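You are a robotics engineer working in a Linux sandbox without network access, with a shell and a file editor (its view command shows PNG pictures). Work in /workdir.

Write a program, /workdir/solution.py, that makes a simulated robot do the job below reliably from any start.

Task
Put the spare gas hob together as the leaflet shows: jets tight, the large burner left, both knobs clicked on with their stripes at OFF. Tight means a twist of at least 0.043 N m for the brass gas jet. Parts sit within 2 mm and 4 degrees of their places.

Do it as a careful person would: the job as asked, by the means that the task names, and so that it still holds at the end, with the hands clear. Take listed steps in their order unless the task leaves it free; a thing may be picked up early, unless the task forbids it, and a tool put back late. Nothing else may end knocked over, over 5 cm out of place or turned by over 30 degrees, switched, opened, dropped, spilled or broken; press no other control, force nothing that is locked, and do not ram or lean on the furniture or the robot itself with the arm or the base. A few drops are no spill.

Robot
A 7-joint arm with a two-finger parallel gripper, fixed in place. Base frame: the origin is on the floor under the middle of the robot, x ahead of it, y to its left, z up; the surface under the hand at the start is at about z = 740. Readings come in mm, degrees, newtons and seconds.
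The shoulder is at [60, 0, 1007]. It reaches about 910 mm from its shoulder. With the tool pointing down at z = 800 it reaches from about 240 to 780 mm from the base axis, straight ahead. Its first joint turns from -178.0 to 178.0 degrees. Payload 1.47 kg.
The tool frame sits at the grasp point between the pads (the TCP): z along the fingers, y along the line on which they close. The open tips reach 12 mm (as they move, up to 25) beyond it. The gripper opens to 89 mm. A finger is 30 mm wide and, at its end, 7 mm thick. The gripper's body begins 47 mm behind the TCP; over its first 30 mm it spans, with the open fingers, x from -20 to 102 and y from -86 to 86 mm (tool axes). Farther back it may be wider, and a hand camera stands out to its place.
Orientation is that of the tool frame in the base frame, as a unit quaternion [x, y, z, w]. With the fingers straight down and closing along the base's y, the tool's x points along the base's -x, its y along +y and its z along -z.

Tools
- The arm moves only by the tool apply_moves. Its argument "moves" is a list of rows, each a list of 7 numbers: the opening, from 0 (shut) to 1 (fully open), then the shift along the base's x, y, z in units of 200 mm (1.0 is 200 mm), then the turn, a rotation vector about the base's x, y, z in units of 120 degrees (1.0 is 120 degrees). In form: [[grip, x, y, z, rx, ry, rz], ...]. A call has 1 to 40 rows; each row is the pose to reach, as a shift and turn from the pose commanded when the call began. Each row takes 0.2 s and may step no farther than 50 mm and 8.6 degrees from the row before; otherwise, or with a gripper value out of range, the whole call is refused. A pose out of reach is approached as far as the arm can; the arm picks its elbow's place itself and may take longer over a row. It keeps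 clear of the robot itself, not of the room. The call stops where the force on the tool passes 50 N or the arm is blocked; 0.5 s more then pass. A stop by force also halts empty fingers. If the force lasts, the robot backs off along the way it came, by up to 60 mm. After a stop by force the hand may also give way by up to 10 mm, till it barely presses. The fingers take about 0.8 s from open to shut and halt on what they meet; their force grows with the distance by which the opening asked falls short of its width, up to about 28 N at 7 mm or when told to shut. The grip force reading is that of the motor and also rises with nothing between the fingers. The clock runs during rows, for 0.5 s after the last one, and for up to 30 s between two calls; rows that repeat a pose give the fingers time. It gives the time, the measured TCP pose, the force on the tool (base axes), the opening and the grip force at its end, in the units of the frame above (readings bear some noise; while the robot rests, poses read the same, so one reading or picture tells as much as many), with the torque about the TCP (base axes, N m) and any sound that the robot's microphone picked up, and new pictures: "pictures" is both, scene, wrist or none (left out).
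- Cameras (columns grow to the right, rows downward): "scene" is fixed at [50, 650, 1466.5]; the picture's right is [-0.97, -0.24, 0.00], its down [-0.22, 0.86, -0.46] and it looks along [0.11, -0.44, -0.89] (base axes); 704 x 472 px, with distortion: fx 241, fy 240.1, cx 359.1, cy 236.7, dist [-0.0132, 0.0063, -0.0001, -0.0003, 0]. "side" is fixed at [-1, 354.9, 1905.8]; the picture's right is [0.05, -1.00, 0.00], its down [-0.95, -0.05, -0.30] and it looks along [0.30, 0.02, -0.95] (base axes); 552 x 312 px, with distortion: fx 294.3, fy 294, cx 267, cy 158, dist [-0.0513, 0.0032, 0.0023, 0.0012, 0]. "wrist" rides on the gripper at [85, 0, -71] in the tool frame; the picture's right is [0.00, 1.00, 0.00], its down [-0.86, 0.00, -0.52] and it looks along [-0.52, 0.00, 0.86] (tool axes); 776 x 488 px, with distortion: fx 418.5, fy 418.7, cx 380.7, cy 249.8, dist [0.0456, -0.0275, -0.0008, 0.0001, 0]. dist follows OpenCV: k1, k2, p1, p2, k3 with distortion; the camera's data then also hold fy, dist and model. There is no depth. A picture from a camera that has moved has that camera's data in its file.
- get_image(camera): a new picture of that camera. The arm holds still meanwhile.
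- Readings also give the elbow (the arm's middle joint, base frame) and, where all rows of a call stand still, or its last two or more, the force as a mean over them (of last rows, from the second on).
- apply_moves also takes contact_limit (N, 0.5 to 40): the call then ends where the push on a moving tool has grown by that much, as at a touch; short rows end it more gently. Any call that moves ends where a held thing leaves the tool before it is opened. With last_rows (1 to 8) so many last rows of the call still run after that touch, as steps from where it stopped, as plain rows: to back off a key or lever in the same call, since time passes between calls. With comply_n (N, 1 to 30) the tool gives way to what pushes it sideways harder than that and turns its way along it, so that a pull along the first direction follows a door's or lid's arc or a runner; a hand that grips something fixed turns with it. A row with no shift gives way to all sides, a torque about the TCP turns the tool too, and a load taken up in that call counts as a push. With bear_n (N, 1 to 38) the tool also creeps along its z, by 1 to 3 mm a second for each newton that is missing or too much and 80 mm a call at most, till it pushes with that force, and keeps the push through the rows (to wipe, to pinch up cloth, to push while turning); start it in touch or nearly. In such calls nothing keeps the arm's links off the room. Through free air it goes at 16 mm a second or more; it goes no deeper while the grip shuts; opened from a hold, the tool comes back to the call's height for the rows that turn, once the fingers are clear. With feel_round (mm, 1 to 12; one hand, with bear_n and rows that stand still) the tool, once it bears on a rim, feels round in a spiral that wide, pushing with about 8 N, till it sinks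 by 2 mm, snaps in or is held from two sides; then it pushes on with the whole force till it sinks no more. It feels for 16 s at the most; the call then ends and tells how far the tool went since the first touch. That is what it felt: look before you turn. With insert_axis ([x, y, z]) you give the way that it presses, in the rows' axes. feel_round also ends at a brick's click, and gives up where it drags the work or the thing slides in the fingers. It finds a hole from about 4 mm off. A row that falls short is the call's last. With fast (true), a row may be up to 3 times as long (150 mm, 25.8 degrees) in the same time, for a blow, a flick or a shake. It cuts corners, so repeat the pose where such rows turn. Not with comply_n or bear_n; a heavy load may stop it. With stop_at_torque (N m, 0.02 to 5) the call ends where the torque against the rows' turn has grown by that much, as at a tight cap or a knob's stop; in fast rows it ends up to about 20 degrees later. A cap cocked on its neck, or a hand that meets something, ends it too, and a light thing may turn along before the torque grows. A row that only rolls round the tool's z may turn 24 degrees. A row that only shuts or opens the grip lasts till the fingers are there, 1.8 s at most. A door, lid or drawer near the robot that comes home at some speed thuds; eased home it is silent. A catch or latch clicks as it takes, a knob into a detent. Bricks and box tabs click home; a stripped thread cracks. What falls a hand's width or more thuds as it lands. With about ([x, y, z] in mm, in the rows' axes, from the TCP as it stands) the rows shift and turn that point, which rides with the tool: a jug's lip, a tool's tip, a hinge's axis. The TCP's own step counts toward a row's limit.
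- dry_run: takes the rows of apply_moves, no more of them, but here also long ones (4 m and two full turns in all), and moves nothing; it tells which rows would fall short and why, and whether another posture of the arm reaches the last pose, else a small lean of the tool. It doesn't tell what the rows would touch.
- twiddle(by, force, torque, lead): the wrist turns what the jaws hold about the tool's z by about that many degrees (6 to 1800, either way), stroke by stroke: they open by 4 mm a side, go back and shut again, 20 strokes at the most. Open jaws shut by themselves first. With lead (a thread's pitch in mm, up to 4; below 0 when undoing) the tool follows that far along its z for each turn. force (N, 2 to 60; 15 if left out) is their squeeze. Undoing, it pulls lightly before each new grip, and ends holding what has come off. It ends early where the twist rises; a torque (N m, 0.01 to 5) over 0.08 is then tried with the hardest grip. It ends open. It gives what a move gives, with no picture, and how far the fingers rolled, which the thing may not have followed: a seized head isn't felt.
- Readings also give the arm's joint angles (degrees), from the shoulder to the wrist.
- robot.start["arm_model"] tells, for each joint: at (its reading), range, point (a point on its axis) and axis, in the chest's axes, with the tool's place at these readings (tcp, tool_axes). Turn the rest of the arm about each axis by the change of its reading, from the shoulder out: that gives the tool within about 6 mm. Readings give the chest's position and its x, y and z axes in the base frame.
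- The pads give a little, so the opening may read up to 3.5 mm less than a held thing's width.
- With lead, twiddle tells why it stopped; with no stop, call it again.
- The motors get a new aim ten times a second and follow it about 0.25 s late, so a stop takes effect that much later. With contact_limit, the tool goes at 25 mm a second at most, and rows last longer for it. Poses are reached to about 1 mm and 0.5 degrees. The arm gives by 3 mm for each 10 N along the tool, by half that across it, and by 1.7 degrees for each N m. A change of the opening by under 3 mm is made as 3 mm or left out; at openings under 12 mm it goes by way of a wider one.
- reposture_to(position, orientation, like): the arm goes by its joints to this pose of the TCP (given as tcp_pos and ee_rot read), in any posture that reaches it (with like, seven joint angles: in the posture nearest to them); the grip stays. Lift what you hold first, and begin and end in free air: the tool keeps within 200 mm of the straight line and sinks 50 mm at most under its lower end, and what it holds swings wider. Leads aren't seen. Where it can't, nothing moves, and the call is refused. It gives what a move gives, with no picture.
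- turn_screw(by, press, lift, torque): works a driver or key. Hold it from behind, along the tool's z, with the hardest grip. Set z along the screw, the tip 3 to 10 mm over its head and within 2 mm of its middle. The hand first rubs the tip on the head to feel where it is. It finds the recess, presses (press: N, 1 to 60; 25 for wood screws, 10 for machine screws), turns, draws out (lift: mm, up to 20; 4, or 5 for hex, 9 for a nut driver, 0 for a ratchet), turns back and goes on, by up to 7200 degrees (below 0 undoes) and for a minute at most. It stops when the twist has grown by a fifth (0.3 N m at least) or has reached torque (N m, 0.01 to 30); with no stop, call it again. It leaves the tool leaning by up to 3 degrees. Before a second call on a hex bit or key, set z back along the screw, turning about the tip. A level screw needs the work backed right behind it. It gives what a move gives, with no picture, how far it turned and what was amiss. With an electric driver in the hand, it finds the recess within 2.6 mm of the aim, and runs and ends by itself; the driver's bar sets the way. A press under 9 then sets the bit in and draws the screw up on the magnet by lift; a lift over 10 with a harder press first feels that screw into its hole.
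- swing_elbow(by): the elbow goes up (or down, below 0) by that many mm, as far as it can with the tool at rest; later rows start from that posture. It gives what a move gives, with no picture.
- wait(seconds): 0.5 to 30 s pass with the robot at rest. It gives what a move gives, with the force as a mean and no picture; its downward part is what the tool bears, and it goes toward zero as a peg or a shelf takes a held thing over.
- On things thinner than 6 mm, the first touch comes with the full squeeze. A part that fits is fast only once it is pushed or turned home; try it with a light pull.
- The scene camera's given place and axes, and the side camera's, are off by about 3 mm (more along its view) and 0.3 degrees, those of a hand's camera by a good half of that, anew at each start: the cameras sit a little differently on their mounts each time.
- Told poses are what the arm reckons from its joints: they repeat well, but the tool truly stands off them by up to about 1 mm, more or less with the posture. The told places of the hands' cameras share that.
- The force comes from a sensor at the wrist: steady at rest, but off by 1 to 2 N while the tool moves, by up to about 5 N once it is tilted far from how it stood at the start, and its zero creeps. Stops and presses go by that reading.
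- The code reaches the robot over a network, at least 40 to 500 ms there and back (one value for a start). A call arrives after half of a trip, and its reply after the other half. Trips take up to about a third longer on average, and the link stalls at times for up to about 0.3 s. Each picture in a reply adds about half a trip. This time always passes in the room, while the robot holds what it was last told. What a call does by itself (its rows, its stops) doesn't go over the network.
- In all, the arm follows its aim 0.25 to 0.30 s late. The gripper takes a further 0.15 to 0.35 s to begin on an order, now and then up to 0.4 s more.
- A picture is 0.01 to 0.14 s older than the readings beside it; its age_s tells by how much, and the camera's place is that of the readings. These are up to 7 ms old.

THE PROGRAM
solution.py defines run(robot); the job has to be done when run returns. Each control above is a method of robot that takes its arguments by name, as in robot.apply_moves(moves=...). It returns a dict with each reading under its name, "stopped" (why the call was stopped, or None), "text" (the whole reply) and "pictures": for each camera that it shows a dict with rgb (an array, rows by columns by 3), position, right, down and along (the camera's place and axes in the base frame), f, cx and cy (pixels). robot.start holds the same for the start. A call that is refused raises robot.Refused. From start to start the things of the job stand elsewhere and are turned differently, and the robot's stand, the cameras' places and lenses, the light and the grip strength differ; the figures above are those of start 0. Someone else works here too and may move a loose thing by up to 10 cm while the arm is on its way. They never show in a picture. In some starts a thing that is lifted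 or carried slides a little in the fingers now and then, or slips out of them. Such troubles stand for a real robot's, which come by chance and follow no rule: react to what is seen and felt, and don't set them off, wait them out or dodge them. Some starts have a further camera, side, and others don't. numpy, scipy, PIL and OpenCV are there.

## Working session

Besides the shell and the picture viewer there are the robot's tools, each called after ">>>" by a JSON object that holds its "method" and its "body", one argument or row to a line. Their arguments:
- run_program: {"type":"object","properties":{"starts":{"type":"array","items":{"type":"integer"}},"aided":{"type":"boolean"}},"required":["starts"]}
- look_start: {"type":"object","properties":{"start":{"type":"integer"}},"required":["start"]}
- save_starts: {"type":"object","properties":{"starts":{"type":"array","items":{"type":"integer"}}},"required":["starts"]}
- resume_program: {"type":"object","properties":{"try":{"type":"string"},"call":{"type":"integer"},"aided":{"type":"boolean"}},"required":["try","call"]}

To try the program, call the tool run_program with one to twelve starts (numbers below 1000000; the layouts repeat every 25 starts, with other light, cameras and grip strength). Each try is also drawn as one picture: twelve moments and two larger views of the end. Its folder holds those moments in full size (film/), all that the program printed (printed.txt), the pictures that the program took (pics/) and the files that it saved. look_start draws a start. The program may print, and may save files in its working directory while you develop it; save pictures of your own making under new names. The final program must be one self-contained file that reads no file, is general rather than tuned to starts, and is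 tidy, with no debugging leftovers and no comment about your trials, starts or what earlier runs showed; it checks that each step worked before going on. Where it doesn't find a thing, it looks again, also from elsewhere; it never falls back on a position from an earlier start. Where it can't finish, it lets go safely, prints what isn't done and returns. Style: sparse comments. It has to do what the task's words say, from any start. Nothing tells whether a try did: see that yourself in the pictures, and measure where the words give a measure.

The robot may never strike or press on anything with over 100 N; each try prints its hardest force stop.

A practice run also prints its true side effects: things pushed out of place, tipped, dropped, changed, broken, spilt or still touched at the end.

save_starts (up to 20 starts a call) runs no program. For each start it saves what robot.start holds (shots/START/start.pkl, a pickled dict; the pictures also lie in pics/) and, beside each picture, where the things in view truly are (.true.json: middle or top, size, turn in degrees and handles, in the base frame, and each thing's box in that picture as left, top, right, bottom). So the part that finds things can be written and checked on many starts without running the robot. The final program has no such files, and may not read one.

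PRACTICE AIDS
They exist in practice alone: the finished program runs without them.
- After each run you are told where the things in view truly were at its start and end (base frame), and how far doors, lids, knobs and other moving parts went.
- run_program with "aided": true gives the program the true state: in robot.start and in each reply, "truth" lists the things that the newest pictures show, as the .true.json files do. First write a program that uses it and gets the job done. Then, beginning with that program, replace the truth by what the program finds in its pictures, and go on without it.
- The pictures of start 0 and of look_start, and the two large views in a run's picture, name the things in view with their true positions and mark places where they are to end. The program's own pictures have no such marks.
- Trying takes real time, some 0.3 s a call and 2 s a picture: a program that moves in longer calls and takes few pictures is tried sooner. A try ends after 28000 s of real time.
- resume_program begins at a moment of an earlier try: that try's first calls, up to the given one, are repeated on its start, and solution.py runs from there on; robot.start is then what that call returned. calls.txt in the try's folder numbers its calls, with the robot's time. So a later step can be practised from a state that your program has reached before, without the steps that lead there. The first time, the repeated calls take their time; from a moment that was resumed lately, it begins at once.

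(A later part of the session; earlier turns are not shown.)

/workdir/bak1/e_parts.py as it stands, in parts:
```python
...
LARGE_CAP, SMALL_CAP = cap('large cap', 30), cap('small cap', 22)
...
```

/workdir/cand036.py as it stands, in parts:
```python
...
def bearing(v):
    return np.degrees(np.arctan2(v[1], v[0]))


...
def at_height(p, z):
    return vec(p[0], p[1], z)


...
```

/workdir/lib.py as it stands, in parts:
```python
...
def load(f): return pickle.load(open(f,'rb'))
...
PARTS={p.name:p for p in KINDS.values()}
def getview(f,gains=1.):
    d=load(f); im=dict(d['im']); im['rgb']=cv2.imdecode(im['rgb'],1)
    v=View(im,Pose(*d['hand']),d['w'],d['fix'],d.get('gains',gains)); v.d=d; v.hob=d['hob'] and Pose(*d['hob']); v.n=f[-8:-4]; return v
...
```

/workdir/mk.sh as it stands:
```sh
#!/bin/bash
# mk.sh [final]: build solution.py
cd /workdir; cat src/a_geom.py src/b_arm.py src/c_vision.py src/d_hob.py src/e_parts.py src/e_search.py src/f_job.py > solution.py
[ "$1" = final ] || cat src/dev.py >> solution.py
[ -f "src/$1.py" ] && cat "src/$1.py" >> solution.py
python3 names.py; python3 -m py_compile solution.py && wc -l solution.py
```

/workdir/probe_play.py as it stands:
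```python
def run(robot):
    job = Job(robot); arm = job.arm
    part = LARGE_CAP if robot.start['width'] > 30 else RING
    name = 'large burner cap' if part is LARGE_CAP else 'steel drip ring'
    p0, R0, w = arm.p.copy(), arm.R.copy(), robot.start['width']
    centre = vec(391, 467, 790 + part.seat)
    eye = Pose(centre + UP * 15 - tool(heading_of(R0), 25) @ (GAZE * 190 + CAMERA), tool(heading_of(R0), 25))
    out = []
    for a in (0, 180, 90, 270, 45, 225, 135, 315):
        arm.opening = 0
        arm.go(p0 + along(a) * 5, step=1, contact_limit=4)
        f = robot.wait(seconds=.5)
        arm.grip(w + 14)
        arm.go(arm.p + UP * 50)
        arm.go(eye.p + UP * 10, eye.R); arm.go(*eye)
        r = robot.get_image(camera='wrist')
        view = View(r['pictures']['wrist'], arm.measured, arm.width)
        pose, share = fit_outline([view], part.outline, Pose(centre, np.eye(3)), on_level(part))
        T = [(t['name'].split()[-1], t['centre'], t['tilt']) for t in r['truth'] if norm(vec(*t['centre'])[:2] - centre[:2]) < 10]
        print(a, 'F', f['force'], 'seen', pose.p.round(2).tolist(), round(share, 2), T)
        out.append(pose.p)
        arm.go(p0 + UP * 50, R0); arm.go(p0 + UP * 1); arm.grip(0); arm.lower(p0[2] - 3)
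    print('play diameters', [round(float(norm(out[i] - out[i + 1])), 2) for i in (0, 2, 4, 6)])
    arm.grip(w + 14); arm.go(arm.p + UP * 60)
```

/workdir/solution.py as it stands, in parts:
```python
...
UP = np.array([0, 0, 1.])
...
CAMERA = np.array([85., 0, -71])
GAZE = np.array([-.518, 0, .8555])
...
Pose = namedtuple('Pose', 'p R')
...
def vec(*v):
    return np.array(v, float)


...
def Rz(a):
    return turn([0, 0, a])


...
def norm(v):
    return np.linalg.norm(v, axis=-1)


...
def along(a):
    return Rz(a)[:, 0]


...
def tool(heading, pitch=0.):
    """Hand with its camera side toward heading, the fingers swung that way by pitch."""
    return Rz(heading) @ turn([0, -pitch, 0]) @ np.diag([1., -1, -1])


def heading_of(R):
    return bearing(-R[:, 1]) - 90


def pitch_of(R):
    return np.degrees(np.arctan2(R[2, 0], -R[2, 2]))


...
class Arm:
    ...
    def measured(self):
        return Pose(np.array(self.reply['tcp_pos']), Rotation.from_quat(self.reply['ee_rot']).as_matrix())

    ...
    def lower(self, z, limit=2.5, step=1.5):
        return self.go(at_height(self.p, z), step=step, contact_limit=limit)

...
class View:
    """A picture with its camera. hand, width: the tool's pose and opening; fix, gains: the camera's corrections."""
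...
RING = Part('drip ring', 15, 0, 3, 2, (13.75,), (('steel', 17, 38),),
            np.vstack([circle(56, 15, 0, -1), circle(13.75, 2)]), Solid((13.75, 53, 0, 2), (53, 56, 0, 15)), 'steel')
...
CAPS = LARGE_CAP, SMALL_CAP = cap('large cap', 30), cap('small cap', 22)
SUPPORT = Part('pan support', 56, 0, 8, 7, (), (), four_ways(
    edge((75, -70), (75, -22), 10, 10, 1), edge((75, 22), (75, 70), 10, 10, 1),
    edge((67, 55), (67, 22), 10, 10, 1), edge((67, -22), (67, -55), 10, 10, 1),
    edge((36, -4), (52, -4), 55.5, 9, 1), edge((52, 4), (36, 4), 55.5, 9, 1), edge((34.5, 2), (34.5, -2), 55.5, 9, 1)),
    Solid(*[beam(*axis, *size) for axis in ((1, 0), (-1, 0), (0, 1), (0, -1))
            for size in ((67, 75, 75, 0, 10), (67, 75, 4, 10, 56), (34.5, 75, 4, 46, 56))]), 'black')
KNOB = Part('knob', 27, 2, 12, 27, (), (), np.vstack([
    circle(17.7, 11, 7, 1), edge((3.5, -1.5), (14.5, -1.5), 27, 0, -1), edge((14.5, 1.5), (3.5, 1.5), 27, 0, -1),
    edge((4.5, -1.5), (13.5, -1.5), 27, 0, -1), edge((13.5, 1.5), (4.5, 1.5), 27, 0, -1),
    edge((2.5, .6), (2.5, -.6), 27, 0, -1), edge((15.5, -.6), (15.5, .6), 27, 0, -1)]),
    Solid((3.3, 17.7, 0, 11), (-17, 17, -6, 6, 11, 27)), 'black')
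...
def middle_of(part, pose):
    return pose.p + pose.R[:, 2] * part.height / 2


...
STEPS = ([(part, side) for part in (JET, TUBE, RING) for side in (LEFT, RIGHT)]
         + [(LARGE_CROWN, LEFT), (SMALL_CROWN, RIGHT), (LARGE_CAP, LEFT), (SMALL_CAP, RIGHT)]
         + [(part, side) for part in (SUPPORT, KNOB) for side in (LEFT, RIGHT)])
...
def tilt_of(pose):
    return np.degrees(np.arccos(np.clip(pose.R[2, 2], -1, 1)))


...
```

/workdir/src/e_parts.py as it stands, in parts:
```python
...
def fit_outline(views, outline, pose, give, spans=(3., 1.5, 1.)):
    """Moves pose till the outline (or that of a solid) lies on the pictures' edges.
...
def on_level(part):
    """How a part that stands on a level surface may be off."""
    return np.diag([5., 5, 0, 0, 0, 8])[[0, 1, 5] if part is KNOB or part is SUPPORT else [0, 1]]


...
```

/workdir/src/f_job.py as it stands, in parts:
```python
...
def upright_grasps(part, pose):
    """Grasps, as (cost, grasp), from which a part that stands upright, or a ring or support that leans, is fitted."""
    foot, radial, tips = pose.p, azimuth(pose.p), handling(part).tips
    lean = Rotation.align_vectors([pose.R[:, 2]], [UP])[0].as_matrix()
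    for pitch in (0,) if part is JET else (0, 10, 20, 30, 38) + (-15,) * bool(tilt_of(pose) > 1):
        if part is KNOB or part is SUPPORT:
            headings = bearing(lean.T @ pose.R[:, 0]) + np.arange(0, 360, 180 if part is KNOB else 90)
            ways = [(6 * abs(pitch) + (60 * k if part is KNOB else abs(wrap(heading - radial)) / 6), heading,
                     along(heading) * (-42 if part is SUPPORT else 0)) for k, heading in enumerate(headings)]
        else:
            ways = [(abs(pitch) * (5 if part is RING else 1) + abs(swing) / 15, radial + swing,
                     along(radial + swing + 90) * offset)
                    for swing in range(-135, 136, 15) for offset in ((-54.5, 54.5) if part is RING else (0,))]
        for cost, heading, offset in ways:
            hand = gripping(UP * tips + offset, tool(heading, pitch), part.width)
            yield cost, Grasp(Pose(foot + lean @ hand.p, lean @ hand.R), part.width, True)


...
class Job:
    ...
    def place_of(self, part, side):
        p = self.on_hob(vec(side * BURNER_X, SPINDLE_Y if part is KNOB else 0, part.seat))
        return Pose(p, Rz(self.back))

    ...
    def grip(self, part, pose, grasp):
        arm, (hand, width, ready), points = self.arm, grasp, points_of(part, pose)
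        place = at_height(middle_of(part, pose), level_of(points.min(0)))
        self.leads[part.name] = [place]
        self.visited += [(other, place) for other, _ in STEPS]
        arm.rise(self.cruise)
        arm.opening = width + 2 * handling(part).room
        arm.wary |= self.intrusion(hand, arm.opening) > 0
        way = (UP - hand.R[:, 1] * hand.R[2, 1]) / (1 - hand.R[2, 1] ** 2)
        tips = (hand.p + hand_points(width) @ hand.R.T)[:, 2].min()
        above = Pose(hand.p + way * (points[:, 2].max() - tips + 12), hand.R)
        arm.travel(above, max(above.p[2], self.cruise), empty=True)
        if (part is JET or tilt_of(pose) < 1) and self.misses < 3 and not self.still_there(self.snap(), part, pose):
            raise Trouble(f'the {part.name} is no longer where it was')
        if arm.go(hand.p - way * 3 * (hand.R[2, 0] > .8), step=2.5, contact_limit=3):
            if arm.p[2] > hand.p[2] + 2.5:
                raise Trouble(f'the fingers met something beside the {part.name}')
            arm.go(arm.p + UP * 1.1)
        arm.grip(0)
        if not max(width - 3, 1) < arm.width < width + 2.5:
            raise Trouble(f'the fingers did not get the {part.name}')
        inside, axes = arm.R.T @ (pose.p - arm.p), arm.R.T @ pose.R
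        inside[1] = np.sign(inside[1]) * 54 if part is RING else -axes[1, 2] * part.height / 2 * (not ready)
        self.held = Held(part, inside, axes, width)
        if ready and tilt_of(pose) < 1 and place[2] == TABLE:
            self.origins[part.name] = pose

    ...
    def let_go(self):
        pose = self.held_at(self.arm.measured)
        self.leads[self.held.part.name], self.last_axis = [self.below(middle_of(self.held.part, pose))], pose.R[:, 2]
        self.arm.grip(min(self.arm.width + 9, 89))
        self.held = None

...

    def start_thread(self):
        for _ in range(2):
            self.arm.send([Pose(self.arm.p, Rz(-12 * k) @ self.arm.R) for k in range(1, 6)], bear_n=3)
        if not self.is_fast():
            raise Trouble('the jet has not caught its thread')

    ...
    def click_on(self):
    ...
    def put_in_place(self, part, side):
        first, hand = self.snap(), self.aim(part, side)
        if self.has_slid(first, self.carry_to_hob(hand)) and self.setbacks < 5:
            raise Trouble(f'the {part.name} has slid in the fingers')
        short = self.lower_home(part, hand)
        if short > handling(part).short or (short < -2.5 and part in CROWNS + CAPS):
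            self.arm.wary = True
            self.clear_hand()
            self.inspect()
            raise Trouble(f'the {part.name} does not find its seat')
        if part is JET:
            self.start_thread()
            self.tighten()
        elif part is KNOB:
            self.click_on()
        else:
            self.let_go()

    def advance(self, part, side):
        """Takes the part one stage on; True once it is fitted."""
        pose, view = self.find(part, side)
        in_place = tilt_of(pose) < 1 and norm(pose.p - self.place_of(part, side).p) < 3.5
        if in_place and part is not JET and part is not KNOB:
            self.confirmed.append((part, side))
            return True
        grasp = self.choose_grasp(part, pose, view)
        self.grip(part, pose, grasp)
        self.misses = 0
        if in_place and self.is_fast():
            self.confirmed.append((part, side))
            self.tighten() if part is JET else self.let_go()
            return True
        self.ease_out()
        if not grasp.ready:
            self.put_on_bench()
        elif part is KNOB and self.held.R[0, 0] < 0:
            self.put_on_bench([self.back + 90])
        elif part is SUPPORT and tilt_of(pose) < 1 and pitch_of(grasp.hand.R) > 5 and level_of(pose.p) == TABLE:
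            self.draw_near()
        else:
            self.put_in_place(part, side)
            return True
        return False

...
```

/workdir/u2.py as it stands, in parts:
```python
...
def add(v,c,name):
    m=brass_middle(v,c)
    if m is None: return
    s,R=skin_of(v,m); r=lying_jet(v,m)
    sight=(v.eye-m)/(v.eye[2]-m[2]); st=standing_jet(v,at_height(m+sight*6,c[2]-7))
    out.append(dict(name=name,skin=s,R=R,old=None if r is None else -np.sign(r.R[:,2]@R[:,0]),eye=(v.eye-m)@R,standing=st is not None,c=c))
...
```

>>> {"method": "resume_program", "body": {
  "try": "033_start500",
  "call": 356,
  "aided": true
}}

```text
start 500: the program ran to its end; ended at 806 s after 90 calls; force stops 0; side effects: none; picture: runs/042_start500/film.png
truly, at the start (base frame, mm): spare gas hob middle [446.0, 379.0, 770.0], turned -41.0 degrees; mixing tube middle [379.0, 59.0, 753.0], turned 15.0 degrees; steel drip ring middle [503.0, 19.0, 747.0], turned -51.0 degrees; large burner crown middle [747.0, -91.0, 749.0], turned -121.0 degrees; large burner cap middle [595.0, -91.0, 748.0], turned 120.0 degrees; iron pan support middle [729.0, 128.0, 768.0], turned 43.0 degrees; mixing tube middle [237.0, 305.0, 753.0], turned 19.0 degrees; steel drip ring middle [142.0, 535.0, 747.0], turned 25.0 degrees; small burner crown middle [-55.0, 605.0, 749.0], turned -161.0 degrees; small burner cap middle [84.0, 729.0, 748.0], turned 126.0 degrees; iron pan support middle [293.0, 674.0, 768.0], turned 26.0 degrees; brass gas jet middle [376.0, 163.0, 747.0], turned -146.0 degrees; black gas knob middle [419.0, 128.0, 753.0], turned -39.0 degrees; brass gas jet middle [333.0, 189.0, 747.0], turned 119.0 degrees; black gas knob middle [132.0, 337.0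, 753.0], turned -11.0 degrees
truly, at the end (base frame, mm): spare gas hob middle [446.0, 379.0, 770.0], turned -41.0 degrees; mixing tube middle [524.0, 352.0, 803.0], turned 26.0 degrees; steel drip ring middle [525.0, 352.0, 797.0], turned -15.0 degrees; large burner crown middle [391.0, 466.0, 817.0], turned -57.0 degrees; large burner cap middle [392.0, 466.0, 828.0], turned 156.0 degrees; iron pan support middle [729.0, 128.0, 768.0], turned 43.0 degrees; mixing tube middle [391.0, 466.0, 803.0], turned 14.0 degrees; steel drip ring middle [391.0, 467.0, 797.0], turned -2.0 degrees; small burner crown middle [524.0, 352.0, 817.0], turned 136.0 degrees; small burner cap middle [84.0, 729.0, 748.0], turned 126.0 degrees; iron pan support middle [293.0, 674.0, 768.0], turned 26.0 degrees; black gas knob middle [419.0, 128.0, 753.0], turned -39.0 degrees; black gas knob middle [132.0, 337.0, 753.0], turned -11.0 degrees; gas hob leaflet middle [713.0, 520.0, 873.0], turned -45.0 degrees
0 F [-0.8, 0.0, 0.0] seen [392.46, 466.94, 820.0] 1.0 [('crown', [392.0, 467.0, 817.0], 0), ('cap', [393.0, 467.0, 828.0], 0), ('tube', [392.0, 467.0, 803.0], 0), ('ring', [392.0, 467.0, 797.0], 0), ('jet', [391.0, 467.0, 799.0], 0)]
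180 F [2.6, 0.2, 1.3] seen [387.78, 467.53, 820.0] 1.0 [('crown', [390.0, 467.0, 817.0], 0), ('cap', [389.0, 468.0, 828.0], 0), ('tube', [390.0, 467.0, 803.0], 0), ('ring', [391.0, 467.0, 797.0], 0), ('jet', [391.0, 467.0, 799.0], 0)]
90 F [-0.2, -0.3, -0.1] seen [390.47, 469.29, 820.0] 1.0 [('crown', [391.0, 468.0, 817.0], 0), ('cap', [392.0, 469.0, 828.0], 0), ('tube', [391.0, 468.0, 803.0], 0), ('ring', [391.0, 467.0, 797.0], 0), ('jet', [391.0, 467.0, 799.0], 0)]
270 F [-0.5, 3.2, 1.0] seen [391.14, 465.19, 820.0] 1.0 [('crown', [392.0, 466.0, 817.0], 0), ('cap', [392.0, 465.0, 828.0], 0), ('tube', [391.0, 466.0, 803.0], 0), ('ring', [391.0, 467.0, 797.0], 0), ('jet', [391.0, 467.0, 799.0], 0)]
45 F [-0.7, 0.6, -0.4] seen [391.93, 468.17, 820.0] 1.0 [('crown', [392.0, 468.0, 817.0], 0), ('cap', [393.0, 468.0, 828.0], 0), ('tube', [392.0, 467.0, 803.0], 0), ('ring', [391.0, 467.0, 797.0], 0), ('jet', [391.0, 467.0, 799.0], 0)]
225 F [0.7, 1.7, 2.2] seen [388.98, 465.48, 820.0] 1.0 [('crown', [390.0, 466.0, 817.0], 0), ('cap', [390.0, 465.0, 828.0], 0), ('tube', [391.0, 466.0, 803.0], 0), ('ring', [391.0, 467.0, 797.0], 0), ('jet', [391.0, 467.0, 799.0], 0)]
135 F [2.4, -0.7, -0.3] seen [387.92, 467.52, 820.0] 1.0 [('crown', [390.0, 467.0, 817.0], 0), ('cap', [389.0, 467.0, 828.0], 0), ('tube', [390.0, 467.0, 803.0], 0), ('ring', [391.0, 467.0, 797.0], 0), ('jet', [391.0, 467.0, 799.0], 0)]
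315 F [-0.7, 1.1, -0.3] seen [391.23, 465.13, 820.0] 1.0 [('crown', [392.0, 466.0, 817.0], 0), ('cap', [392.0, 465.0, 828.0], 0), ('tube', [391.0, 466.0, 803.0], 0), ('ring', [391.0, 467.0, 797.0], 0), ('jet', [391.0, 467.0, 799.0], 0)]
play diameters [4.71, 4.15, 3.99, 4.08]
```

```bash
cd /workdir && cp good036.py solution.py; cat jlib.py | head -40; cat > u11.py <<'E'
exec(open('jlib.py').read())
import collections
D=collections.defaultdict(list)
for d in sorted(sum([glob.glob(f'runs/{r}*') for r in ('032','033','035')],[])):
    prev=None
    for f in sorted(glob.glob(d+'/v*.pkl')):
        x=pickle.load(open(f,'rb'))
        if not x['held']: continue
        name,hp,hR,w=x['held']; k=name.split()[-1]
        part=[p for p,_ in STEPS if p.name==name][0]
        hand=Pose(*x['hand']); pose=Pose(hand.p+hand.R@hp,hand.R@hR)
        if tilt_of(pose)>3: continue
        mid=middle_of(part,pose)
        T=[t for t in x['T'] if t['name'].split()[-1]==k and norm(vec(*t['centre'])-mid)<6]
        if not T: continue
        hob=Pose(*x['hob']); q=(mid-hob.p)@hob.R
        where='pick' if mid[2]<775 else 'over' if abs(abs(q[0])-88)<8 and (abs(q[1])<8 or k=='knob') else None
        if not where: continue
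        e=(vec(*T[0]['centre'])-mid)@Rz(heading_of(hand.R))
        D[name,where].append((*e,pitch_of(hand.R)))
for k in sorted(D):
    a=np.array(D[k]); print(k,len(a),'true-mine ahead,left,up',a[:,:3].mean(0).round(2),'sd',a[:,:3].std(0).round(2),'pitches',collections.Counter(np.round(a[:,3],-1).tolist()).most_common())
E
python3 u11.py
```

```text
import glob,json,pickle,time,sys
exec(''.join(open(f'/workdir/src/{n}.py').read() for n in ('a_geom','b_arm','c_vision','d_hob','e_parts','e_search','f_job')))
exec(open('/workdir/lib.py').read().split('\n',2)[2])
class Stub:
    start=dict(width=89,tcp_pos=[450,0,1093],ee_rot=[0,1,0,0],pictures={})
def job_at(v):
    j=Job(Stub()); j.hob=v.hob; j.fix=v.d['fix']; j.fitted=[(PARTS[n],s) for n,s in v.d['fitted']]; return j
('drip ring', 'over') 60 true-mine ahead,left,up [-0.13 -0.04 -0.64] sd [0.91 1.08 0.69] pitches [(-0.0, 60)]
('drip ring', 'pick') 40 true-mine ahead,left,up [-0.01  0.04  0.24] sd [0.87 0.56 0.4 ] pitches [(-0.0, 40)]
('jet', 'over') 45 true-mine ahead,left,up [-0.4   0.36 -0.3 ] sd [0.57 0.67 0.74] pitches [(0.0, 45)]
('knob', 'over') 39 true-mine ahead,left,up [-0.14  0.32 -0.13] sd [0.63 0.62 0.92] pitches [(0.0, 39)]
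('knob', 'pick') 30 true-mine ahead,left,up [-0.12 -0.05  0.46] sd [0.55 0.51 0.26] pitches [(0.0, 30)]
('large cap', 'over') 37 true-mine ahead,left,up [-0.3   0.44 -0.08] sd [0.68 0.64 0.89] pitches [(-0.0, 37)]
('large cap', 'pick') 21 true-mine ahead,left,up [-0.16  0.29  0.54] sd [0.61 0.67 0.36] pitches [(-0.0, 21)]
('large crown', 'over') 39 true-mine ahead,left,up [-0.09  0.53  0.17] sd [0.74 0.66 0.47] pitches [(0.0, 31), (20.0, 4), (10.0, 2), (30.0, 2)]
('large crown', 'pick') 20 true-mine ahead,left,up [-0.19  0.37 -0.07] sd [0.71 0.45 0.32] pitches [(0.0, 16), (20.0, 2), (10.0, 1), (30.0, 1)]
('mixing tube', 'over') 45 true-mine ahead,left,up [-0.34  0.22  0.  ] sd [0.61 0.69 0.64] pitches [(-0.0, 41), (10.0, 2), (20.0, 2)]
('mixing tube', 'pick') 38 true-mine ahead,left,up [-0.33  0.3  -0.02] sd [0.55 0.46 0.22] pitches [(0.0, 36), (10.0, 1), (20.0, 1)]
('pan support', 'over') 38 true-mine ahead,left,up [-0.06  0.3  -0.26] sd [0.77 0.85 1.  ] pitches [(-0.0, 38)]
('pan support', 'pick') 39 true-mine ahead,left,up [-0.18  0.34 -0.06] sd [0.78 0.61 0.5 ] pitches [(0.0, 39)]
('small cap', 'over') 26 true-mine ahead,left,up [-0.3   0.08 -0.09] sd [0.49 0.6  0.41] pitches [(-0.0, 14), (10.0, 8), (30.0, 2), (20.0, 2)]
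('small cap', 'pick') 20 true-mine ahead,left,up [-0.42  0.41  0.27] sd [0.58 0.62 0.31] pitches [(0.0, 12), (10.0, 5), (20.0, 2), (30.0, 1)]
('small crown', 'over') 29 true-mine ahead,left,up [-0.25  0.1   0.03] sd [0.58 0.77 0.8 ] pitches [(-0.0, 25), (10.0, 3), (20.0, 1)]
('small crown', 'pick') 20 true-mine ahead,left,up [-0.18  0.44 -0.1 ] sd [0.59 0.53 0.24] pitches [(0.0, 15), (10.0, 3), (20.0, 2)]
```

```bash
cd /workdir && cat > u12.py <<'E'
exec(open('jlib.py').read())
import collections
D=collections.defaultdict(list)
for d in sorted(sum([glob.glob(f'runs/{r}*') for r in ('032','033','035')],[])):
    fs=sorted(glob.glob(d+'/v*.pkl')); X=[pickle.load(open(f,'rb')) for f in fs]
    TT=X[-1]['T']; h=[t for t in TT if t['name']=='spare gas hob'][0]
    # true frame from all seated jets and knobs over the later pictures
    pts=[];
    R=Rz(h['yaw']); o=at_height(h['centre'],790)+R@[-11.2,30.9,0]
    for t in TT:
        if t['name'] in('brass gas jet','black gas knob'):
            q=(vec(*t['centre'])-o)@R; pts.append((vec(88*np.sign(q[0]),-118*('knob' in t['name']),0),at_height(t['centre'],790)))
    if len(pts)<4: continue
    x=least_squares(lambda x:np.ravel([(o+vec(x[0],x[1],0)+R@Rz(x[2])@a-b)[:2] for a,b in pts]),[0,0,0]).x
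    o=o+vec(x[0],x[1],0);R=R@Rz(x[2])
    seen=set()
    for f,x in zip(fs,X):
        for name,side in x['fitted']:
            if (name,side) in seen: continue
            seen.add((name,side)); k=name.split()[-1]
            if k in('jet','knob'): continue
            P=o+R@vec(88*side,0,0); hob=Pose(*x['hob'])
            def off(T):
                T=[t for t in T if t['name'].split()[-1]==k and norm((vec(*t['centre'])-P)[:2])<6]
                return ((vec(*T[0]['centre'])-P)@R)[:2] if T else vec(np.nan,np.nan)
            part=PARTS[name]; v=getview(f); place=Pose(hob.p+hob.R@vec(88*side,0,part.seat),Rz(bearing(hob.R[:,1])))
            pose,share=fit_outline([v],part.outline,place,on_level(part))
            D[name,side].append((*off(x['T']),*off(TT),*((place.p-P)@R)[:2],*((pose.p-place.p)@R)[:2]))
for k in sorted(D):
    a=np.array(D[k]); m=np.nanmean(a,0).round(2); s=np.nanstd(a,0).round(2); r=a[:,6:]-a[:,:2]
    print(k,len(a),'first',m[:2],s[:2],'end',m[2:4],s[2:4],'place err',m[4:6],s[4:6],'seen-true',np.nanmean(r,0).round(2),np.nanstd(r,0).round(2))
E
python3 u12.py
```

```text
('drip ring', -1) 19 first [0.51 0.7 ] [1.02 0.57] end [0.28 0.62] [1.03 0.69] place err [0.42 0.31] [0.48 0.44] seen-true [0.04 0.03] [0.58 0.28]
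('drip ring', 1) 19 first [0.22 0.11] [1.12 0.89] end [0.24 0.14] [0.96 0.76] place err [ 0.42 -0.09] [0.49 0.41] seen-true [0.07 0.3 ] [0.49 0.41]
('large cap', -1) 19 first [0.22 0.34] [0.6  0.73] end [0.07 1.02] [0.6  0.87] place err [0.47 0.29] [0.5  0.42] seen-true [ 0.11 -0.21] [0.49 0.45]
('large crown', -1) 19 first [0.08 0.37] [0.33 0.61] end [0.   0.59] [0.36 0.67] place err [0.43 0.31] [0.53 0.43] seen-true [-0.22  0.1 ] [0.5  0.33]
('mixing tube', -1) 19 first [-0.03  0.02] [0.43 0.59] end [0.14 0.33] [0.53 0.59] place err [0.41 0.31] [0.44 0.45] seen-true [ 0.38 -0.1 ] [0.51 0.5 ]
('mixing tube', 1) 19 first [ 0.03 -0.23] [0.49 0.38] end [ 0.11 -0.05] [0.48 0.56] place err [ 0.43 -0.07] [0.47 0.4 ] seen-true [-0.25  0.2 ] [0.52 0.24]
('pan support', -1) 19 first [-0.01 -0.11] [0.57 0.48] end [-0.01 -0.11] [0.57 0.48] place err [0.48 0.29] [0.55 0.44] seen-true [-0.27  0.26] [0.64 0.37]
('pan support', 1) 19 first [0.28 0.1 ] [0.47 0.5 ] end [0.24 0.14] [0.52 0.52] place err [ 0.48 -0.15] [0.55 0.41] seen-true [0.46 0.35] [0.37 0.27]
('small cap', 1) 19 first [0.19 0.13] [0.5  0.67] end [0.19 0.19] [0.5  0.55] place err [ 0.48 -0.15] [0.51 0.4 ] seen-true [-0.31  0.06] [0.28 0.52]
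('small crown', 1) 19 first [ 0.08 -0.04] [0.65 0.53] end [ 0.01 -0.03] [0.48 0.49] place err [ 0.47 -0.11] [0.52 0.4 ] seen-true [-0.01  0.24] [0.34 0.38]
```

```bash
cd /workdir && cat > u13.py <<'E'
exec(open('jlib.py').read())
import collections
D=collections.defaultdict(list)
for d in sorted(sum([glob.glob(f'runs/{r}*') for r in sys.argv[1:]],[])):
    fs=sorted(glob.glob(d+'/v*.pkl')); X=[pickle.load(open(f,'rb')) for f in fs]
    h=[t for t in X[-1]['T'] if t['name']=='spare gas hob'][0]; R=Rz(h['yaw']); last={}
    for x in X:
        n=len(x['fitted'])
        for t in x['T']:
            k=t['name'].split()[-1]; q=(vec(*t['centre'])-vec(*h['centre']))@R
            if k in('cap','ring','crown') and t['centre'][2]<829 and t['centre'][2]>795 and abs(q[1]-31)<6 and abs(abs(q[0]+11)-88)<6:
                key=(k,int(np.sign(q[0])))
                last.setdefault(key,{})[n]=q[:2]
    for key,v in last.items():
        for n in v:
            if n-1 in v: D[key,n].append(v[n]-v[n-1])
for (key,n),a in sorted(D.items()):
    a=np.array(a)
    if len(a)>5 and abs(a).max()>0: print(key,'while fitting',STEPS[n-1][0].name,STEPS[n-1][1],len(a),a.mean(0).round(2),'moved',int((norm(a)>.1).sum()))
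E
python3 u13.py 032 033 035
```

```text
('cap', -1) while fitting pan support -1 19 [-0.16  0.61] moved 10
('cap', -1) while fitting knob -1 19 [0.04 0.03] moved 1
('cap', -1) while fitting knob 1 19 [-0.04  0.04] moved 1
('cap', 1) while fitting knob -1 19 [-0.    0.05] moved 1
('crown', -1) while fitting small crown 1 19 [-0.11 -0.16] moved 2
('crown', -1) while fitting large cap -1 19 [ 0.07 -0.05] moved 5
('crown', -1) while fitting pan support -1 19 [-0.04  0.43] moved 7
('crown', 1) while fitting small cap 1 19 [-0.03 -0.08] moved 4
('crown', 1) while fitting knob 1 19 [-0.04  0.09] moved 2
('ring', -1) while fitting large crown -1 19 [-0.18 -0.03] moved 3
('ring', -1) while fitting small crown 1 19 [-0.05 -0.05] moved 1
('ring', 1) while fitting small crown 1 19 [ 0.02 -0.07] moved 3
('ring', 1) while fitting knob -1 19 [0.   0.05] moved 1
('ring', 1) while fitting knob 1 19 [0.   0.05] moved 1
```

```bash
cd /workdir; cat > u14.py <<'E'
exec(open('jlib.py').read())
import collections
D=collections.defaultdict(list)
for d in sorted(sum([glob.glob(f'runs/{r}*') for r in sys.argv[1:]],[])):
    for f in sorted(glob.glob(d+'/v*.pkl')):
        x=pickle.load(open(f,'rb'))
        if not x['held'] or x['held'][0]!='drip ring': continue
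        name,hp,hR,w=x['held']; part=RING
        hand=Pose(*x['hand']); pose=Pose(hand.p+hand.R@hp,hand.R@hR)
        mid=middle_of(part,pose)
        T=[t for t in x['T'] if t['name'].split()[-1]=='ring' and norm(vec(*t['centre'])-mid)<6]
        if not T: continue
        e=(vec(*T[0]['centre'])-mid)@hand.R
        D['pick' if mid[2]<775 else 'air',int(np.sign(hp[1]))].append((*e,T[0]['tilt'],x['w'],hp[0],hp[2]))
for k in sorted(D):
    a=np.array(D[k]); print(k,len(a),'true-mine in tool xyz, tilt, w, hp',a.mean(0).round(2),'sd',a.std(0).round(2))
E
python3 u14.py 032 033 035; sed -i 's/arm.grip(w + 14)/arm.grip(w + (14 if w > 30 else 11))/' probe_play.py; cat good036.py probe_play.py > solution.py
```

```text
('air', -1) 73 true-mine in tool xyz, tilt, w, hp [-1.100e-01  2.500e-01  6.400e-01  3.800e-01  3.920e+00 -1.000e-02
  3.112e+01] sd [0.92 0.8  0.68 0.49 0.44 0.1  0.23]
('air', 1) 9 true-mine in tool xyz, tilt, w, hp [ 1.800e-01 -1.450e+00  8.400e-01  5.600e-01  3.890e+00  2.000e-02
  3.111e+01] sd [0.72 1.02 0.81 0.5  0.36 0.06 0.1 ]
('pick', -1) 33 true-mine in tool xyz, tilt, w, hp [-1.10e-01  1.00e-01 -2.90e-01  0.00e+00  3.93e+00 -3.00e-02  3.11e+01] sd [0.9  0.45 0.37 0.   0.44 0.1  0.21]
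('pick', 1) 7 true-mine in tool xyz, tilt, w, hp [ 4.900e-01 -7.200e-01  1.000e-02  0.000e+00  3.890e+00  2.000e-02
  3.109e+01] sd [0.53 0.54 0.44 0.   0.41 0.07 0.1 ]
```

>>> {"method": "resume_program", "body": {
  "try": "033_start500",
  "call": 252,
  "aided": true
}}

```text
start 500: the program ran to its end; ended at 647 s after 90 calls; force stops 0; side effects: none; picture: runs/043_start500/film.png
truly, at the start (base frame, mm): spare gas hob middle [446.0, 379.0, 770.0], turned -41.0 degrees; mixing tube middle [379.0, 59.0, 753.0], turned 15.0 degrees; steel drip ring middle [503.0, 19.0, 747.0], turned -51.0 degrees; large burner crown middle [747.0, -91.0, 749.0], turned -121.0 degrees; large burner cap middle [595.0, -91.0, 748.0], turned 120.0 degrees; iron pan support middle [729.0, 128.0, 768.0], turned 43.0 degrees; mixing tube middle [237.0, 305.0, 753.0], turned 19.0 degrees; steel drip ring middle [142.0, 535.0, 747.0], turned 25.0 degrees; small burner crown middle [-55.0, 605.0, 749.0], turned -161.0 degrees; small burner cap middle [84.0, 729.0, 748.0], turned 126.0 degrees; iron pan support middle [293.0, 674.0, 768.0], turned 26.0 degrees; brass gas jet middle [376.0, 163.0, 747.0], turned -146.0 degrees; black gas knob middle [419.0, 128.0, 753.0], turned -39.0 degrees; brass gas jet middle [333.0, 189.0, 747.0], turned 119.0 degrees; black gas knob middle [132.0, 337.0, 753.0], turned -11.0 degrees
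truly, at the end (base frame, mm): spare gas hob middle [446.0, 379.0, 770.0], turned -41.0 degrees; mixing tube middle [524.0, 351.0, 803.0], turned 26.0 degrees; steel drip ring middle [503.0, 19.0, 747.0], turned -51.0 degrees; large burner crown middle [747.0, -91.0, 749.0], turned -121.0 degrees; large burner cap middle [595.0, -91.0, 748.0], turned 120.0 degrees; iron pan support middle [729.0, 128.0, 768.0], turned 43.0 degrees; mixing tube middle [392.0, 467.0, 803.0], turned 28.0 degrees; steel drip ring middle [392.0, 466.0, 797.0], turned -2.0 degrees; small burner crown middle [-55.0, 605.0, 749.0], turned -161.0 degrees; small burner cap middle [84.0, 729.0, 748.0], turned 126.0 degrees; iron pan support middle [293.0, 674.0, 768.0], turned 26.0 degrees; brass gas jet middle [391.0, 467.0, 799.0], turned 138.0 degrees; black gas knob middle [419.0, 128.0, 753.0], turned -39.0 degrees; brass gas jet middle [524.0, 351.0, 799.0], turned 151.0 degrees; black gas knob middle [132.0, 337.0, 753.0], turned -11.0 degrees; gas hob leaflet middle [713.0, 520.0, 873.0], turned -45.0 degrees
0 F [-1.1, -0.2, 0.0] seen [391.93, 467.56, 790.0] 0.57 [('tube', [392.0, 467.0, 803.0], 0), ('ring', [392.0, 467.0, 797.0], 0), ('jet', [391.0, 467.0, 799.0], 0)]
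180 F [3.3, 0.3, 0.9] seen [389.49, 467.25, 790.0] 0.54 [('tube', [390.0, 467.0, 803.0], 0), ('ring', [390.0, 467.0, 797.0], 0), ('jet', [391.0, 467.0, 799.0], 0)]
90 F [-0.9, -0.8, 0.0] seen [391.46, 468.72, 790.0] 0.54 [('tube', [391.0, 468.0, 803.0], 0), ('ring', [392.0, 468.0, 797.0], 0), ('jet', [391.0, 467.0, 799.0], 0)]
270 F [-0.8, 1.2, 0.0] seen [391.52, 466.52, 790.0] 0.54 [('tube', [392.0, 466.0, 803.0], 0), ('ring', [392.0, 466.0, 797.0], 0), ('jet', [391.0, 467.0, 799.0], 0)]
45 F [-2.2, 0.7, 0.0] seen [392.3, 467.87, 790.0] 0.54 [('tube', [392.0, 467.0, 803.0], 0), ('ring', [393.0, 467.0, 797.0], 0), ('jet', [391.0, 467.0, 799.0], 0)]
225 F [-0.4, 2.0, -0.3] seen [390.74, 465.9, 790.0] 0.57 [('tube', [391.0, 466.0, 803.0], 0), ('ring', [391.0, 465.0, 797.0], 0), ('jet', [391.0, 467.0, 799.0], 0)]
135 F [0.0, -0.5, 2.2] seen [389.54, 468.97, 790.0] 0.55 [('tube', [391.0, 468.0, 803.0], 0), ('ring', [390.0, 468.0, 797.0], 0), ('jet', [391.0, 467.0, 799.0], 0)]
315 F [-0.3, 0.4, -0.1] seen [392.22, 466.33, 790.0] 0.58 [('tube', [392.0, 467.0, 803.0], 0), ('ring', [393.0, 466.0, 797.0], 0), ('jet', [391.0, 467.0, 799.0], 0)]
play diameters [2.45, 2.2, 2.52, 3.76]
```

```bash
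cd /workdir && mkdir -p bak5 && cp src/*.py bak5/ && python3 - <<'E'
p='src/f_job.py'; s=open(p).read()
def rep(a,b):
    global s
    assert s.count(a)==1,(a,s.count(a)); s=s.replace(a,b)
rep("along(heading) * (-42 if part is SUPPORT else 0)","along(heading) * (-48 if part is SUPPORT else 0)")
rep("inside[1] = np.sign(inside[1]) * 54 if part is RING","inside[1] = np.sign(inside[1]) * 53.4 if part is RING")
rep('''    def start_thread(self):
''','''    def centre(self):
        """Feels a seated cap's play both ways and leaves it in the middle; that centres the parts under it too."""
        arm = self.arm
        for way in self.hob.R.T[:2]:
            start, ends = arm.p, []
            for reach in (6, -6):
                arm.go(start + way * reach, step=1, contact_limit=3.5)
                ends.append(arm.p)
            arm.go(np.mean(ends, 0), step=1)

    def start_thread(self):
''')
rep('''        elif part is KNOB:
            self.click_on()
        else:
            self.let_go()
''','''        elif part is KNOB:
            self.click_on()
        else:
            if part in CAPS:
                self.centre()
            self.let_go()
''')
rep('''        in_place = tilt_of(pose) < 1 and norm(pose.p - self.place_of(part, side).p) < 3.5
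''','''        in_place = tilt_of(pose) < 1 and norm(pose.p - self.place_of(part, side).p) < (1.2 if part in CAPS else 3.5)
''')
open(p,'w').write(s)
E
./mk.sh final; cat > probe_c.py <<'E'


def run(robot):
    job = Job(robot); arm = job.arm; part = LARGE_CAP
    job.hob = Pose(vec(457, 409, 790), Rz(-41))
    p0, R0, w = arm.p.copy(), arm.R.copy(), robot.start['width']
    centre = vec(391, 467, 790 + part.seat)
    eye = Pose(centre + UP * 15 - tool(heading_of(R0), 25) @ (GAZE * 190 + CAMERA), tool(heading_of(R0), 25))
    go = arm.go
    def logged(p, R=None, **k):
        t = go(p, R, **k)
        if k.get('step') == 1: notes.append((int(t), ((arm.measured.p - p0) @ job.hob.R)[:2].round(1).tolist(), (vec(*arm.reply['force']) @ job.hob.R).round(1).tolist()))
        return t
    for a in (0, 180, 90, 270, 45, 225, 135, 315):
        arm.opening = 0
        go(p0 + along(a) * 5, step=1, contact_limit=3)
        notes = []; arm.go = logged; t0 = arm.reply['time']
        job.centre()
        arm.go = go; dt = arm.reply['time'] - t0
        arm.grip(w + 9)
        arm.go(arm.p + UP * 50); arm.opening = 80
        arm.go(eye.p + UP * 10, eye.R); arm.go(*eye)
        r = robot.get_image(camera='wrist')
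        view = View(r['pictures']['wrist'], arm.measured, arm.width)
        pose, share = fit_outline([view], part.outline, Pose(centre, np.eye(3)), on_level(part))
        T = [(t['name'].split()[-1], *t['centre'][:2]) for t in r['truth'] if norm(vec(*t['centre'])[:2] - centre[:2]) < 10 or t['name'] == 'spare gas hob']
        print(a, 'off', (pose.p[:2] - [390.1, 467.1]).round(2).tolist(), round(dt), T)
        if a in (0, 90, 45): print('   ', notes)
        arm.go(p0 + UP * 50, R0); arm.go(p0 + UP * 1); arm.grip(0); arm.lower(p0[2] - 3)
    arm.grip(w + 14); arm.go(arm.p + UP * 60)
E
cat probe_c.py >> solution.py
```

```text
1651 solution.py
```

>>> {"method": "resume_program", "body": {
  "try": "033_start500",
  "call": 356,
  "aided": true
}}

```text
start 500: the program ran to its end; ended at 878 s after 130 calls; force stops 0; side effects: none; picture: runs/044_start500/film.png
truly, at the start (base frame, mm): spare gas hob middle [446.0, 379.0, 770.0], turned -41.0 degrees; mixing tube middle [379.0, 59.0, 753.0], turned 15.0 degrees; steel drip ring middle [503.0, 19.0, 747.0], turned -51.0 degrees; large burner crown middle [747.0, -91.0, 749.0], turned -121.0 degrees; large burner cap middle [595.0, -91.0, 748.0], turned 120.0 degrees; iron pan support middle [729.0, 128.0, 768.0], turned 43.0 degrees; mixing tube middle [237.0, 305.0, 753.0], turned 19.0 degrees; steel drip ring middle [142.0, 535.0, 747.0], turned 25.0 degrees; small burner crown middle [-55.0, 605.0, 749.0], turned -161.0 degrees; small burner cap middle [84.0, 729.0, 748.0], turned 126.0 degrees; iron pan support middle [293.0, 674.0, 768.0], turned 26.0 degrees; brass gas jet middle [376.0, 163.0, 747.0], turned -146.0 degrees; black gas knob middle [419.0, 128.0, 753.0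], turned -39.0 degrees; brass gas jet middle [333.0, 189.0, 747.0], turned 119.0 degrees; black gas knob middle [132.0, 337.0, 753.0], turned -11.0 degrees
truly, at the end (base frame, mm): spare gas hob middle [446.0, 379.0, 770.0], turned -41.0 degrees; mixing tube middle [524.0, 352.0, 803.0], turned 26.0 degrees; steel drip ring middle [525.0, 352.0, 797.0], turned -15.0 degrees; large burner crown middle [391.0, 466.0, 817.0], turned -53.0 degrees; large burner cap middle [391.0, 467.0, 828.0], turned 156.0 degrees; iron pan support middle [729.0, 128.0, 768.0], turned 43.0 degrees; steel drip ring middle [391.0, 467.0, 797.0], turned -2.0 degrees; small burner crown middle [524.0, 352.0, 817.0], turned 136.0 degrees; small burner cap middle [84.0, 729.0, 748.0], turned 126.0 degrees; iron pan support middle [293.0, 674.0, 768.0], turned 26.0 degrees; black gas knob middle [419.0, 128.0, 753.0], turned -39.0 degrees; black gas knob middle [132.0, 337.0, 753.0], turned -11.0 degrees; gas hob leaflet middle [713.0, 520.0, 873.0], turned -45.0 degrees
0 off [0.16, 0.05] 11 [('hob', 446.0, 379.0), ('crown', 391.0, 467.0), ('cap', 391.0, 467.0), ('ring', 391.0, 467.0)]
    [(1, [1.8, 0.1], [-1.2, -0.4, -0.2]), (1, [-3.0, 0.1], [0.8, -0.1, -0.2]), (0, [-0.9, 0.6], [-0.8, 0.2, -0.3]), (1, [-0.6, 1.6], [-0.5, -0.7, -0.3]), (1, [-0.2, -3.5], [-0.4, 1.0, -0.6]), (0, [-0.3, -1.6], [0.2, -0.6, 0.0])]
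180 off [-1.7, 0.33] 9 [('hob', 446.0, 379.0), ('crown', 390.0, 467.0), ('cap', 389.0, 467.0), ('ring', 391.0, 467.0)]
90 off [-0.8, -0.21] 10 [('hob', 446.0, 379.0), ('crown', 390.0, 466.0), ('cap', 390.0, 467.0), ('ring', 391.0, 467.0)]
    [(1, [0.7, 1.7], [-0.3, -0.3, 0.1]), (1, [-2.6, 1.7], [0.3, -0.4, -0.4]), (0, [-1.6, 2.1], [-1.0, -0.4, 0.1]), (1, [-1.2, 2.5], [-0.7, -0.4, -0.2]), (0, [-0.9, -2.4], [0.3, 2.7, 0.6]), (0, [-1.2, -1.5], [-0.3, -0.5, 0.4])]
270 off [-0.75, -0.04] 11 [('hob', 446.0, 379.0), ('crown', 390.0, 466.0), ('cap', 390.0, 467.0), ('ring', 391.0, 467.0)]
45 off [-0.45, -0.41] 10 [('hob', 446.0, 379.0), ('crown', 390.0, 466.0), ('cap', 391.0, 467.0), ('ring', 391.0, 467.0)]
    [(1, [1.1, 1.6], [-1.5, -0.4, -0.4]), (1, [-2.3, 2.1], [0.9, -0.6, -0.4]), (0, [-1.3, 2.4], [-0.5, -0.2, 0.1]), (1, [-0.7, 2.8], [-0.5, -0.5, -0.4]), (0, [-0.5, -2.8], [-0.5, 2.7, -0.4]), (0, [-1.2, -0.3], [-0.1, -0.3, 0.2])]
225 off [-0.73, -0.32] 10 [('hob', 446.0, 379.0), ('crown', 390.0, 466.0), ('cap', 390.0, 466.0), ('ring', 391.0, 467.0)]
135 off [-0.19, -0.28] 12 [('hob', 446.0, 379.0), ('crown', 390.0, 466.0), ('cap', 391.0, 467.0), ('ring', 391.0, 467.0)]
315 off [-0.5, 0.11] 11 [('hob', 446.0, 379.0), ('crown', 390.0, 467.0), ('cap', 391.0, 467.0), ('ring', 391.0, 467.0)]
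```

```bash
cd /workdir && python3 - <<'E'
p='src/f_job.py'; s=open(p).read()
def rep(a,b):
    global s
    assert s.count(a)==1,(a,s.count(a)); s=s.replace(a,b)
rep('''            for reach in (6, -6):
                arm.go(start + way * reach, step=1, contact_limit=3.5)
                ends.append(arm.p)
            arm.go(np.mean(ends, 0), step=1)
''','''            for reach in (9, -9, 9):
                arm.go(start + way * reach, step=1.2, contact_limit=3.5)
                ends.append(arm.p)
            arm.go(np.mean(ends[1:], 0))
''')
open(p,'w').write(s)
E
./mk.sh final; sed -i "s/if k.get('step') == 1: notes/notes/; s/if a in (0, 90, 45)/if a in (180, 90)/" probe_c.py; cat probe_c.py >> solution.py
```

```text
1651 solution.py
```

>>> {"method": "resume_program", "body": {
  "try": "033_start500",
  "call": 356,
  "aided": true
}}

```text
start 500: the program ran to its end; ended at 905 s after 146 calls; force stops 0; side effects: none; picture: runs/045_start500/film.png
truly, at the start (base frame, mm): spare gas hob middle [446.0, 379.0, 770.0], turned -41.0 degrees; mixing tube middle [379.0, 59.0, 753.0], turned 15.0 degrees; steel drip ring middle [503.0, 19.0, 747.0], turned -51.0 degrees; large burner crown middle [747.0, -91.0, 749.0], turned -121.0 degrees; large burner cap middle [595.0, -91.0, 748.0], turned 120.0 degrees; iron pan support middle [729.0, 128.0, 768.0], turned 43.0 degrees; mixing tube middle [237.0, 305.0, 753.0], turned 19.0 degrees; steel drip ring middle [142.0, 535.0, 747.0], turned 25.0 degrees; small burner crown middle [-55.0, 605.0, 749.0], turned -161.0 degrees; small burner cap middle [84.0, 729.0, 748.0], turned 126.0 degrees; iron pan support middle [293.0, 674.0, 768.0], turned 26.0 degrees; brass gas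 jet middle [376.0, 163.0, 747.0], turned -146.0 degrees; black gas knob middle [419.0, 128.0, 753.0], turned -39.0 degrees; brass gas jet middle [333.0, 189.0, 747.0], turned 119.0 degrees; black gas knob middle [132.0, 337.0, 753.0], turned -11.0 degrees
truly, at the end (base frame, mm): spare gas hob middle [446.0, 379.0, 770.0], turned -41.0 degrees; mixing tube middle [524.0, 352.0, 803.0], turned 26.0 degrees; steel drip ring middle [525.0, 352.0, 797.0], turned -15.0 degrees; large burner crown middle [392.0, 467.0, 817.0], turned -53.0 degrees; large burner cap middle [392.0, 467.0, 828.0], turned 156.0 degrees; iron pan support middle [729.0, 128.0, 768.0], turned 43.0 degrees; steel drip ring middle [391.0, 467.0, 797.0], turned -2.0 degrees; small burner crown middle [524.0, 352.0, 817.0], turned 136.0 degrees; small burner cap middle [84.0, 729.0, 748.0], turned 126.0 degrees; iron pan support middle [293.0, 674.0, 768.0], turned 26.0 degrees; black gas knob middle [419.0, 128.0, 753.0], turned -39.0 degrees; black gas knob middle [132.0, 337.0, 753.0], turned -11.0 degrees; gas hob leaflet middle [713.0, 520.0, 873.0], turned -45.0 degrees
0 off [-0.97, -1.15] 13 [('hob', 446.0, 379.0), ('crown', 391.0, 466.0), ('cap', 390.0, 466.0), ('ring', 391.0, 467.0)]
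180 off [-1.16, -1.49] 12 [('hob', 446.0, 379.0), ('crown', 390.0, 466.0), ('cap', 390.0, 466.0), ('ring', 391.0, 467.0)]
    [(1, [0.3, -0.8], [-0.9, 0.9, 0.1]), (1, [-2.1, -1.0], [0.5, 1.0, 0.2]), (1, [0.1, -1.4], [-0.6, 1.2, 0.2]), (0, [-0.3, -1.2], [0.7, 0.6, 2.0]), (1, [-1.3, 0.3], [-0.2, 0.2, 0.9]), (1, [-0.8, -1.8], [-0.6, 1.3, 0.3]), (1, [-0.8, 0.1], [-0.1, 0.3, 0.4]), (0, [-0.7, -0.4], [-0.3, 1.2, 1.6])]
90 off [0.32, 0.32] 13 [('hob', 446.0, 379.0), ('crown', 392.0, 468.0), ('cap', 391.0, 467.0), ('ring', 391.0, 467.0)]
    [(1, [1.0, 2.5], [-1.5, -0.1, -0.5]), (1, [-2.3, 2.8], [0.5, -0.5, -0.4]), (1, [0.8, 2.6], [-0.8, -1.0, -0.2]), (0, [-0.9, 3.5], [-0.0, -0.3, -0.4]), (1, [-1.2, 3.6], [-0.2, -0.6, -0.5]), (1, [-1.2, -1.3], [-0.3, 1.4, -0.5]), (1, [-1.0, 3.4], [-0.3, -0.6, -0.5]), (0, [-0.7, 1.4], [-0.4, 0.6, -0.5])]
270 off [0.91, 0.07] 14 [('hob', 446.0, 379.0), ('crown', 392.0, 468.0), ('cap', 392.0, 467.0), ('ring', 391.0, 467.0)]
45 off [0.36, -0.23] 14 [('hob', 446.0, 379.0), ('crown', 392.0, 467.0), ('cap', 392.0, 467.0), ('ring', 391.0, 467.0)]
225 off [-0.18, -0.11] 14 [('hob', 446.0, 379.0), ('crown', 391.0, 467.0), ('cap', 391.0, 467.0), ('ring', 391.0, 467.0)]
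135 off [0.26, -0.03] 15 [('hob', 446.0, 379.0), ('crown', 392.0, 467.0), ('cap', 391.0, 467.0), ('ring', 391.0, 467.0)]
315 off [0.76, 0.28] 15 [('hob', 446.0, 379.0), ('crown', 392.0, 468.0), ('cap', 392.0, 467.0), ('ring', 391.0, 467.0)]
```

```bash
cd /workdir && python3 - <<'E'
p='src/f_job.py'; s=open(p).read()
def rep(a,b):
    global s
    assert s.count(a)==1,(a,s.count(a)); s=s.replace(a,b)
rep('''        arm = self.arm
        for way in self.hob.R.T[:2]:
''','''        arm = self.arm
        arm.go(arm.p + UP * 2)
        for way in self.hob.R.T[:2]:
''')
rep('''            arm.go(np.mean(ends[1:], 0))
''','''            arm.go(np.mean(ends[1:], 0))
        arm.go(arm.p - UP * 1.7)
''')
open(p,'w').write(s)
E
./mk.sh final; sed -i "s/if a in (180, 90)/if a in (0, 180)/; s/for a in (0, 180, 90, 270, 45, 225, 135, 315)/for a in (0, 180, 90, 270, 45, 225, 135, 315, 200, 20, 160, 250)/; s/(arm.measured.p - p0) @ job.hob.R)\[:2\]/(arm.measured.p - p0) @ job.hob.R)/" probe_c.py; cat probe_c.py >> solution.py
```

```text
1653 solution.py
```

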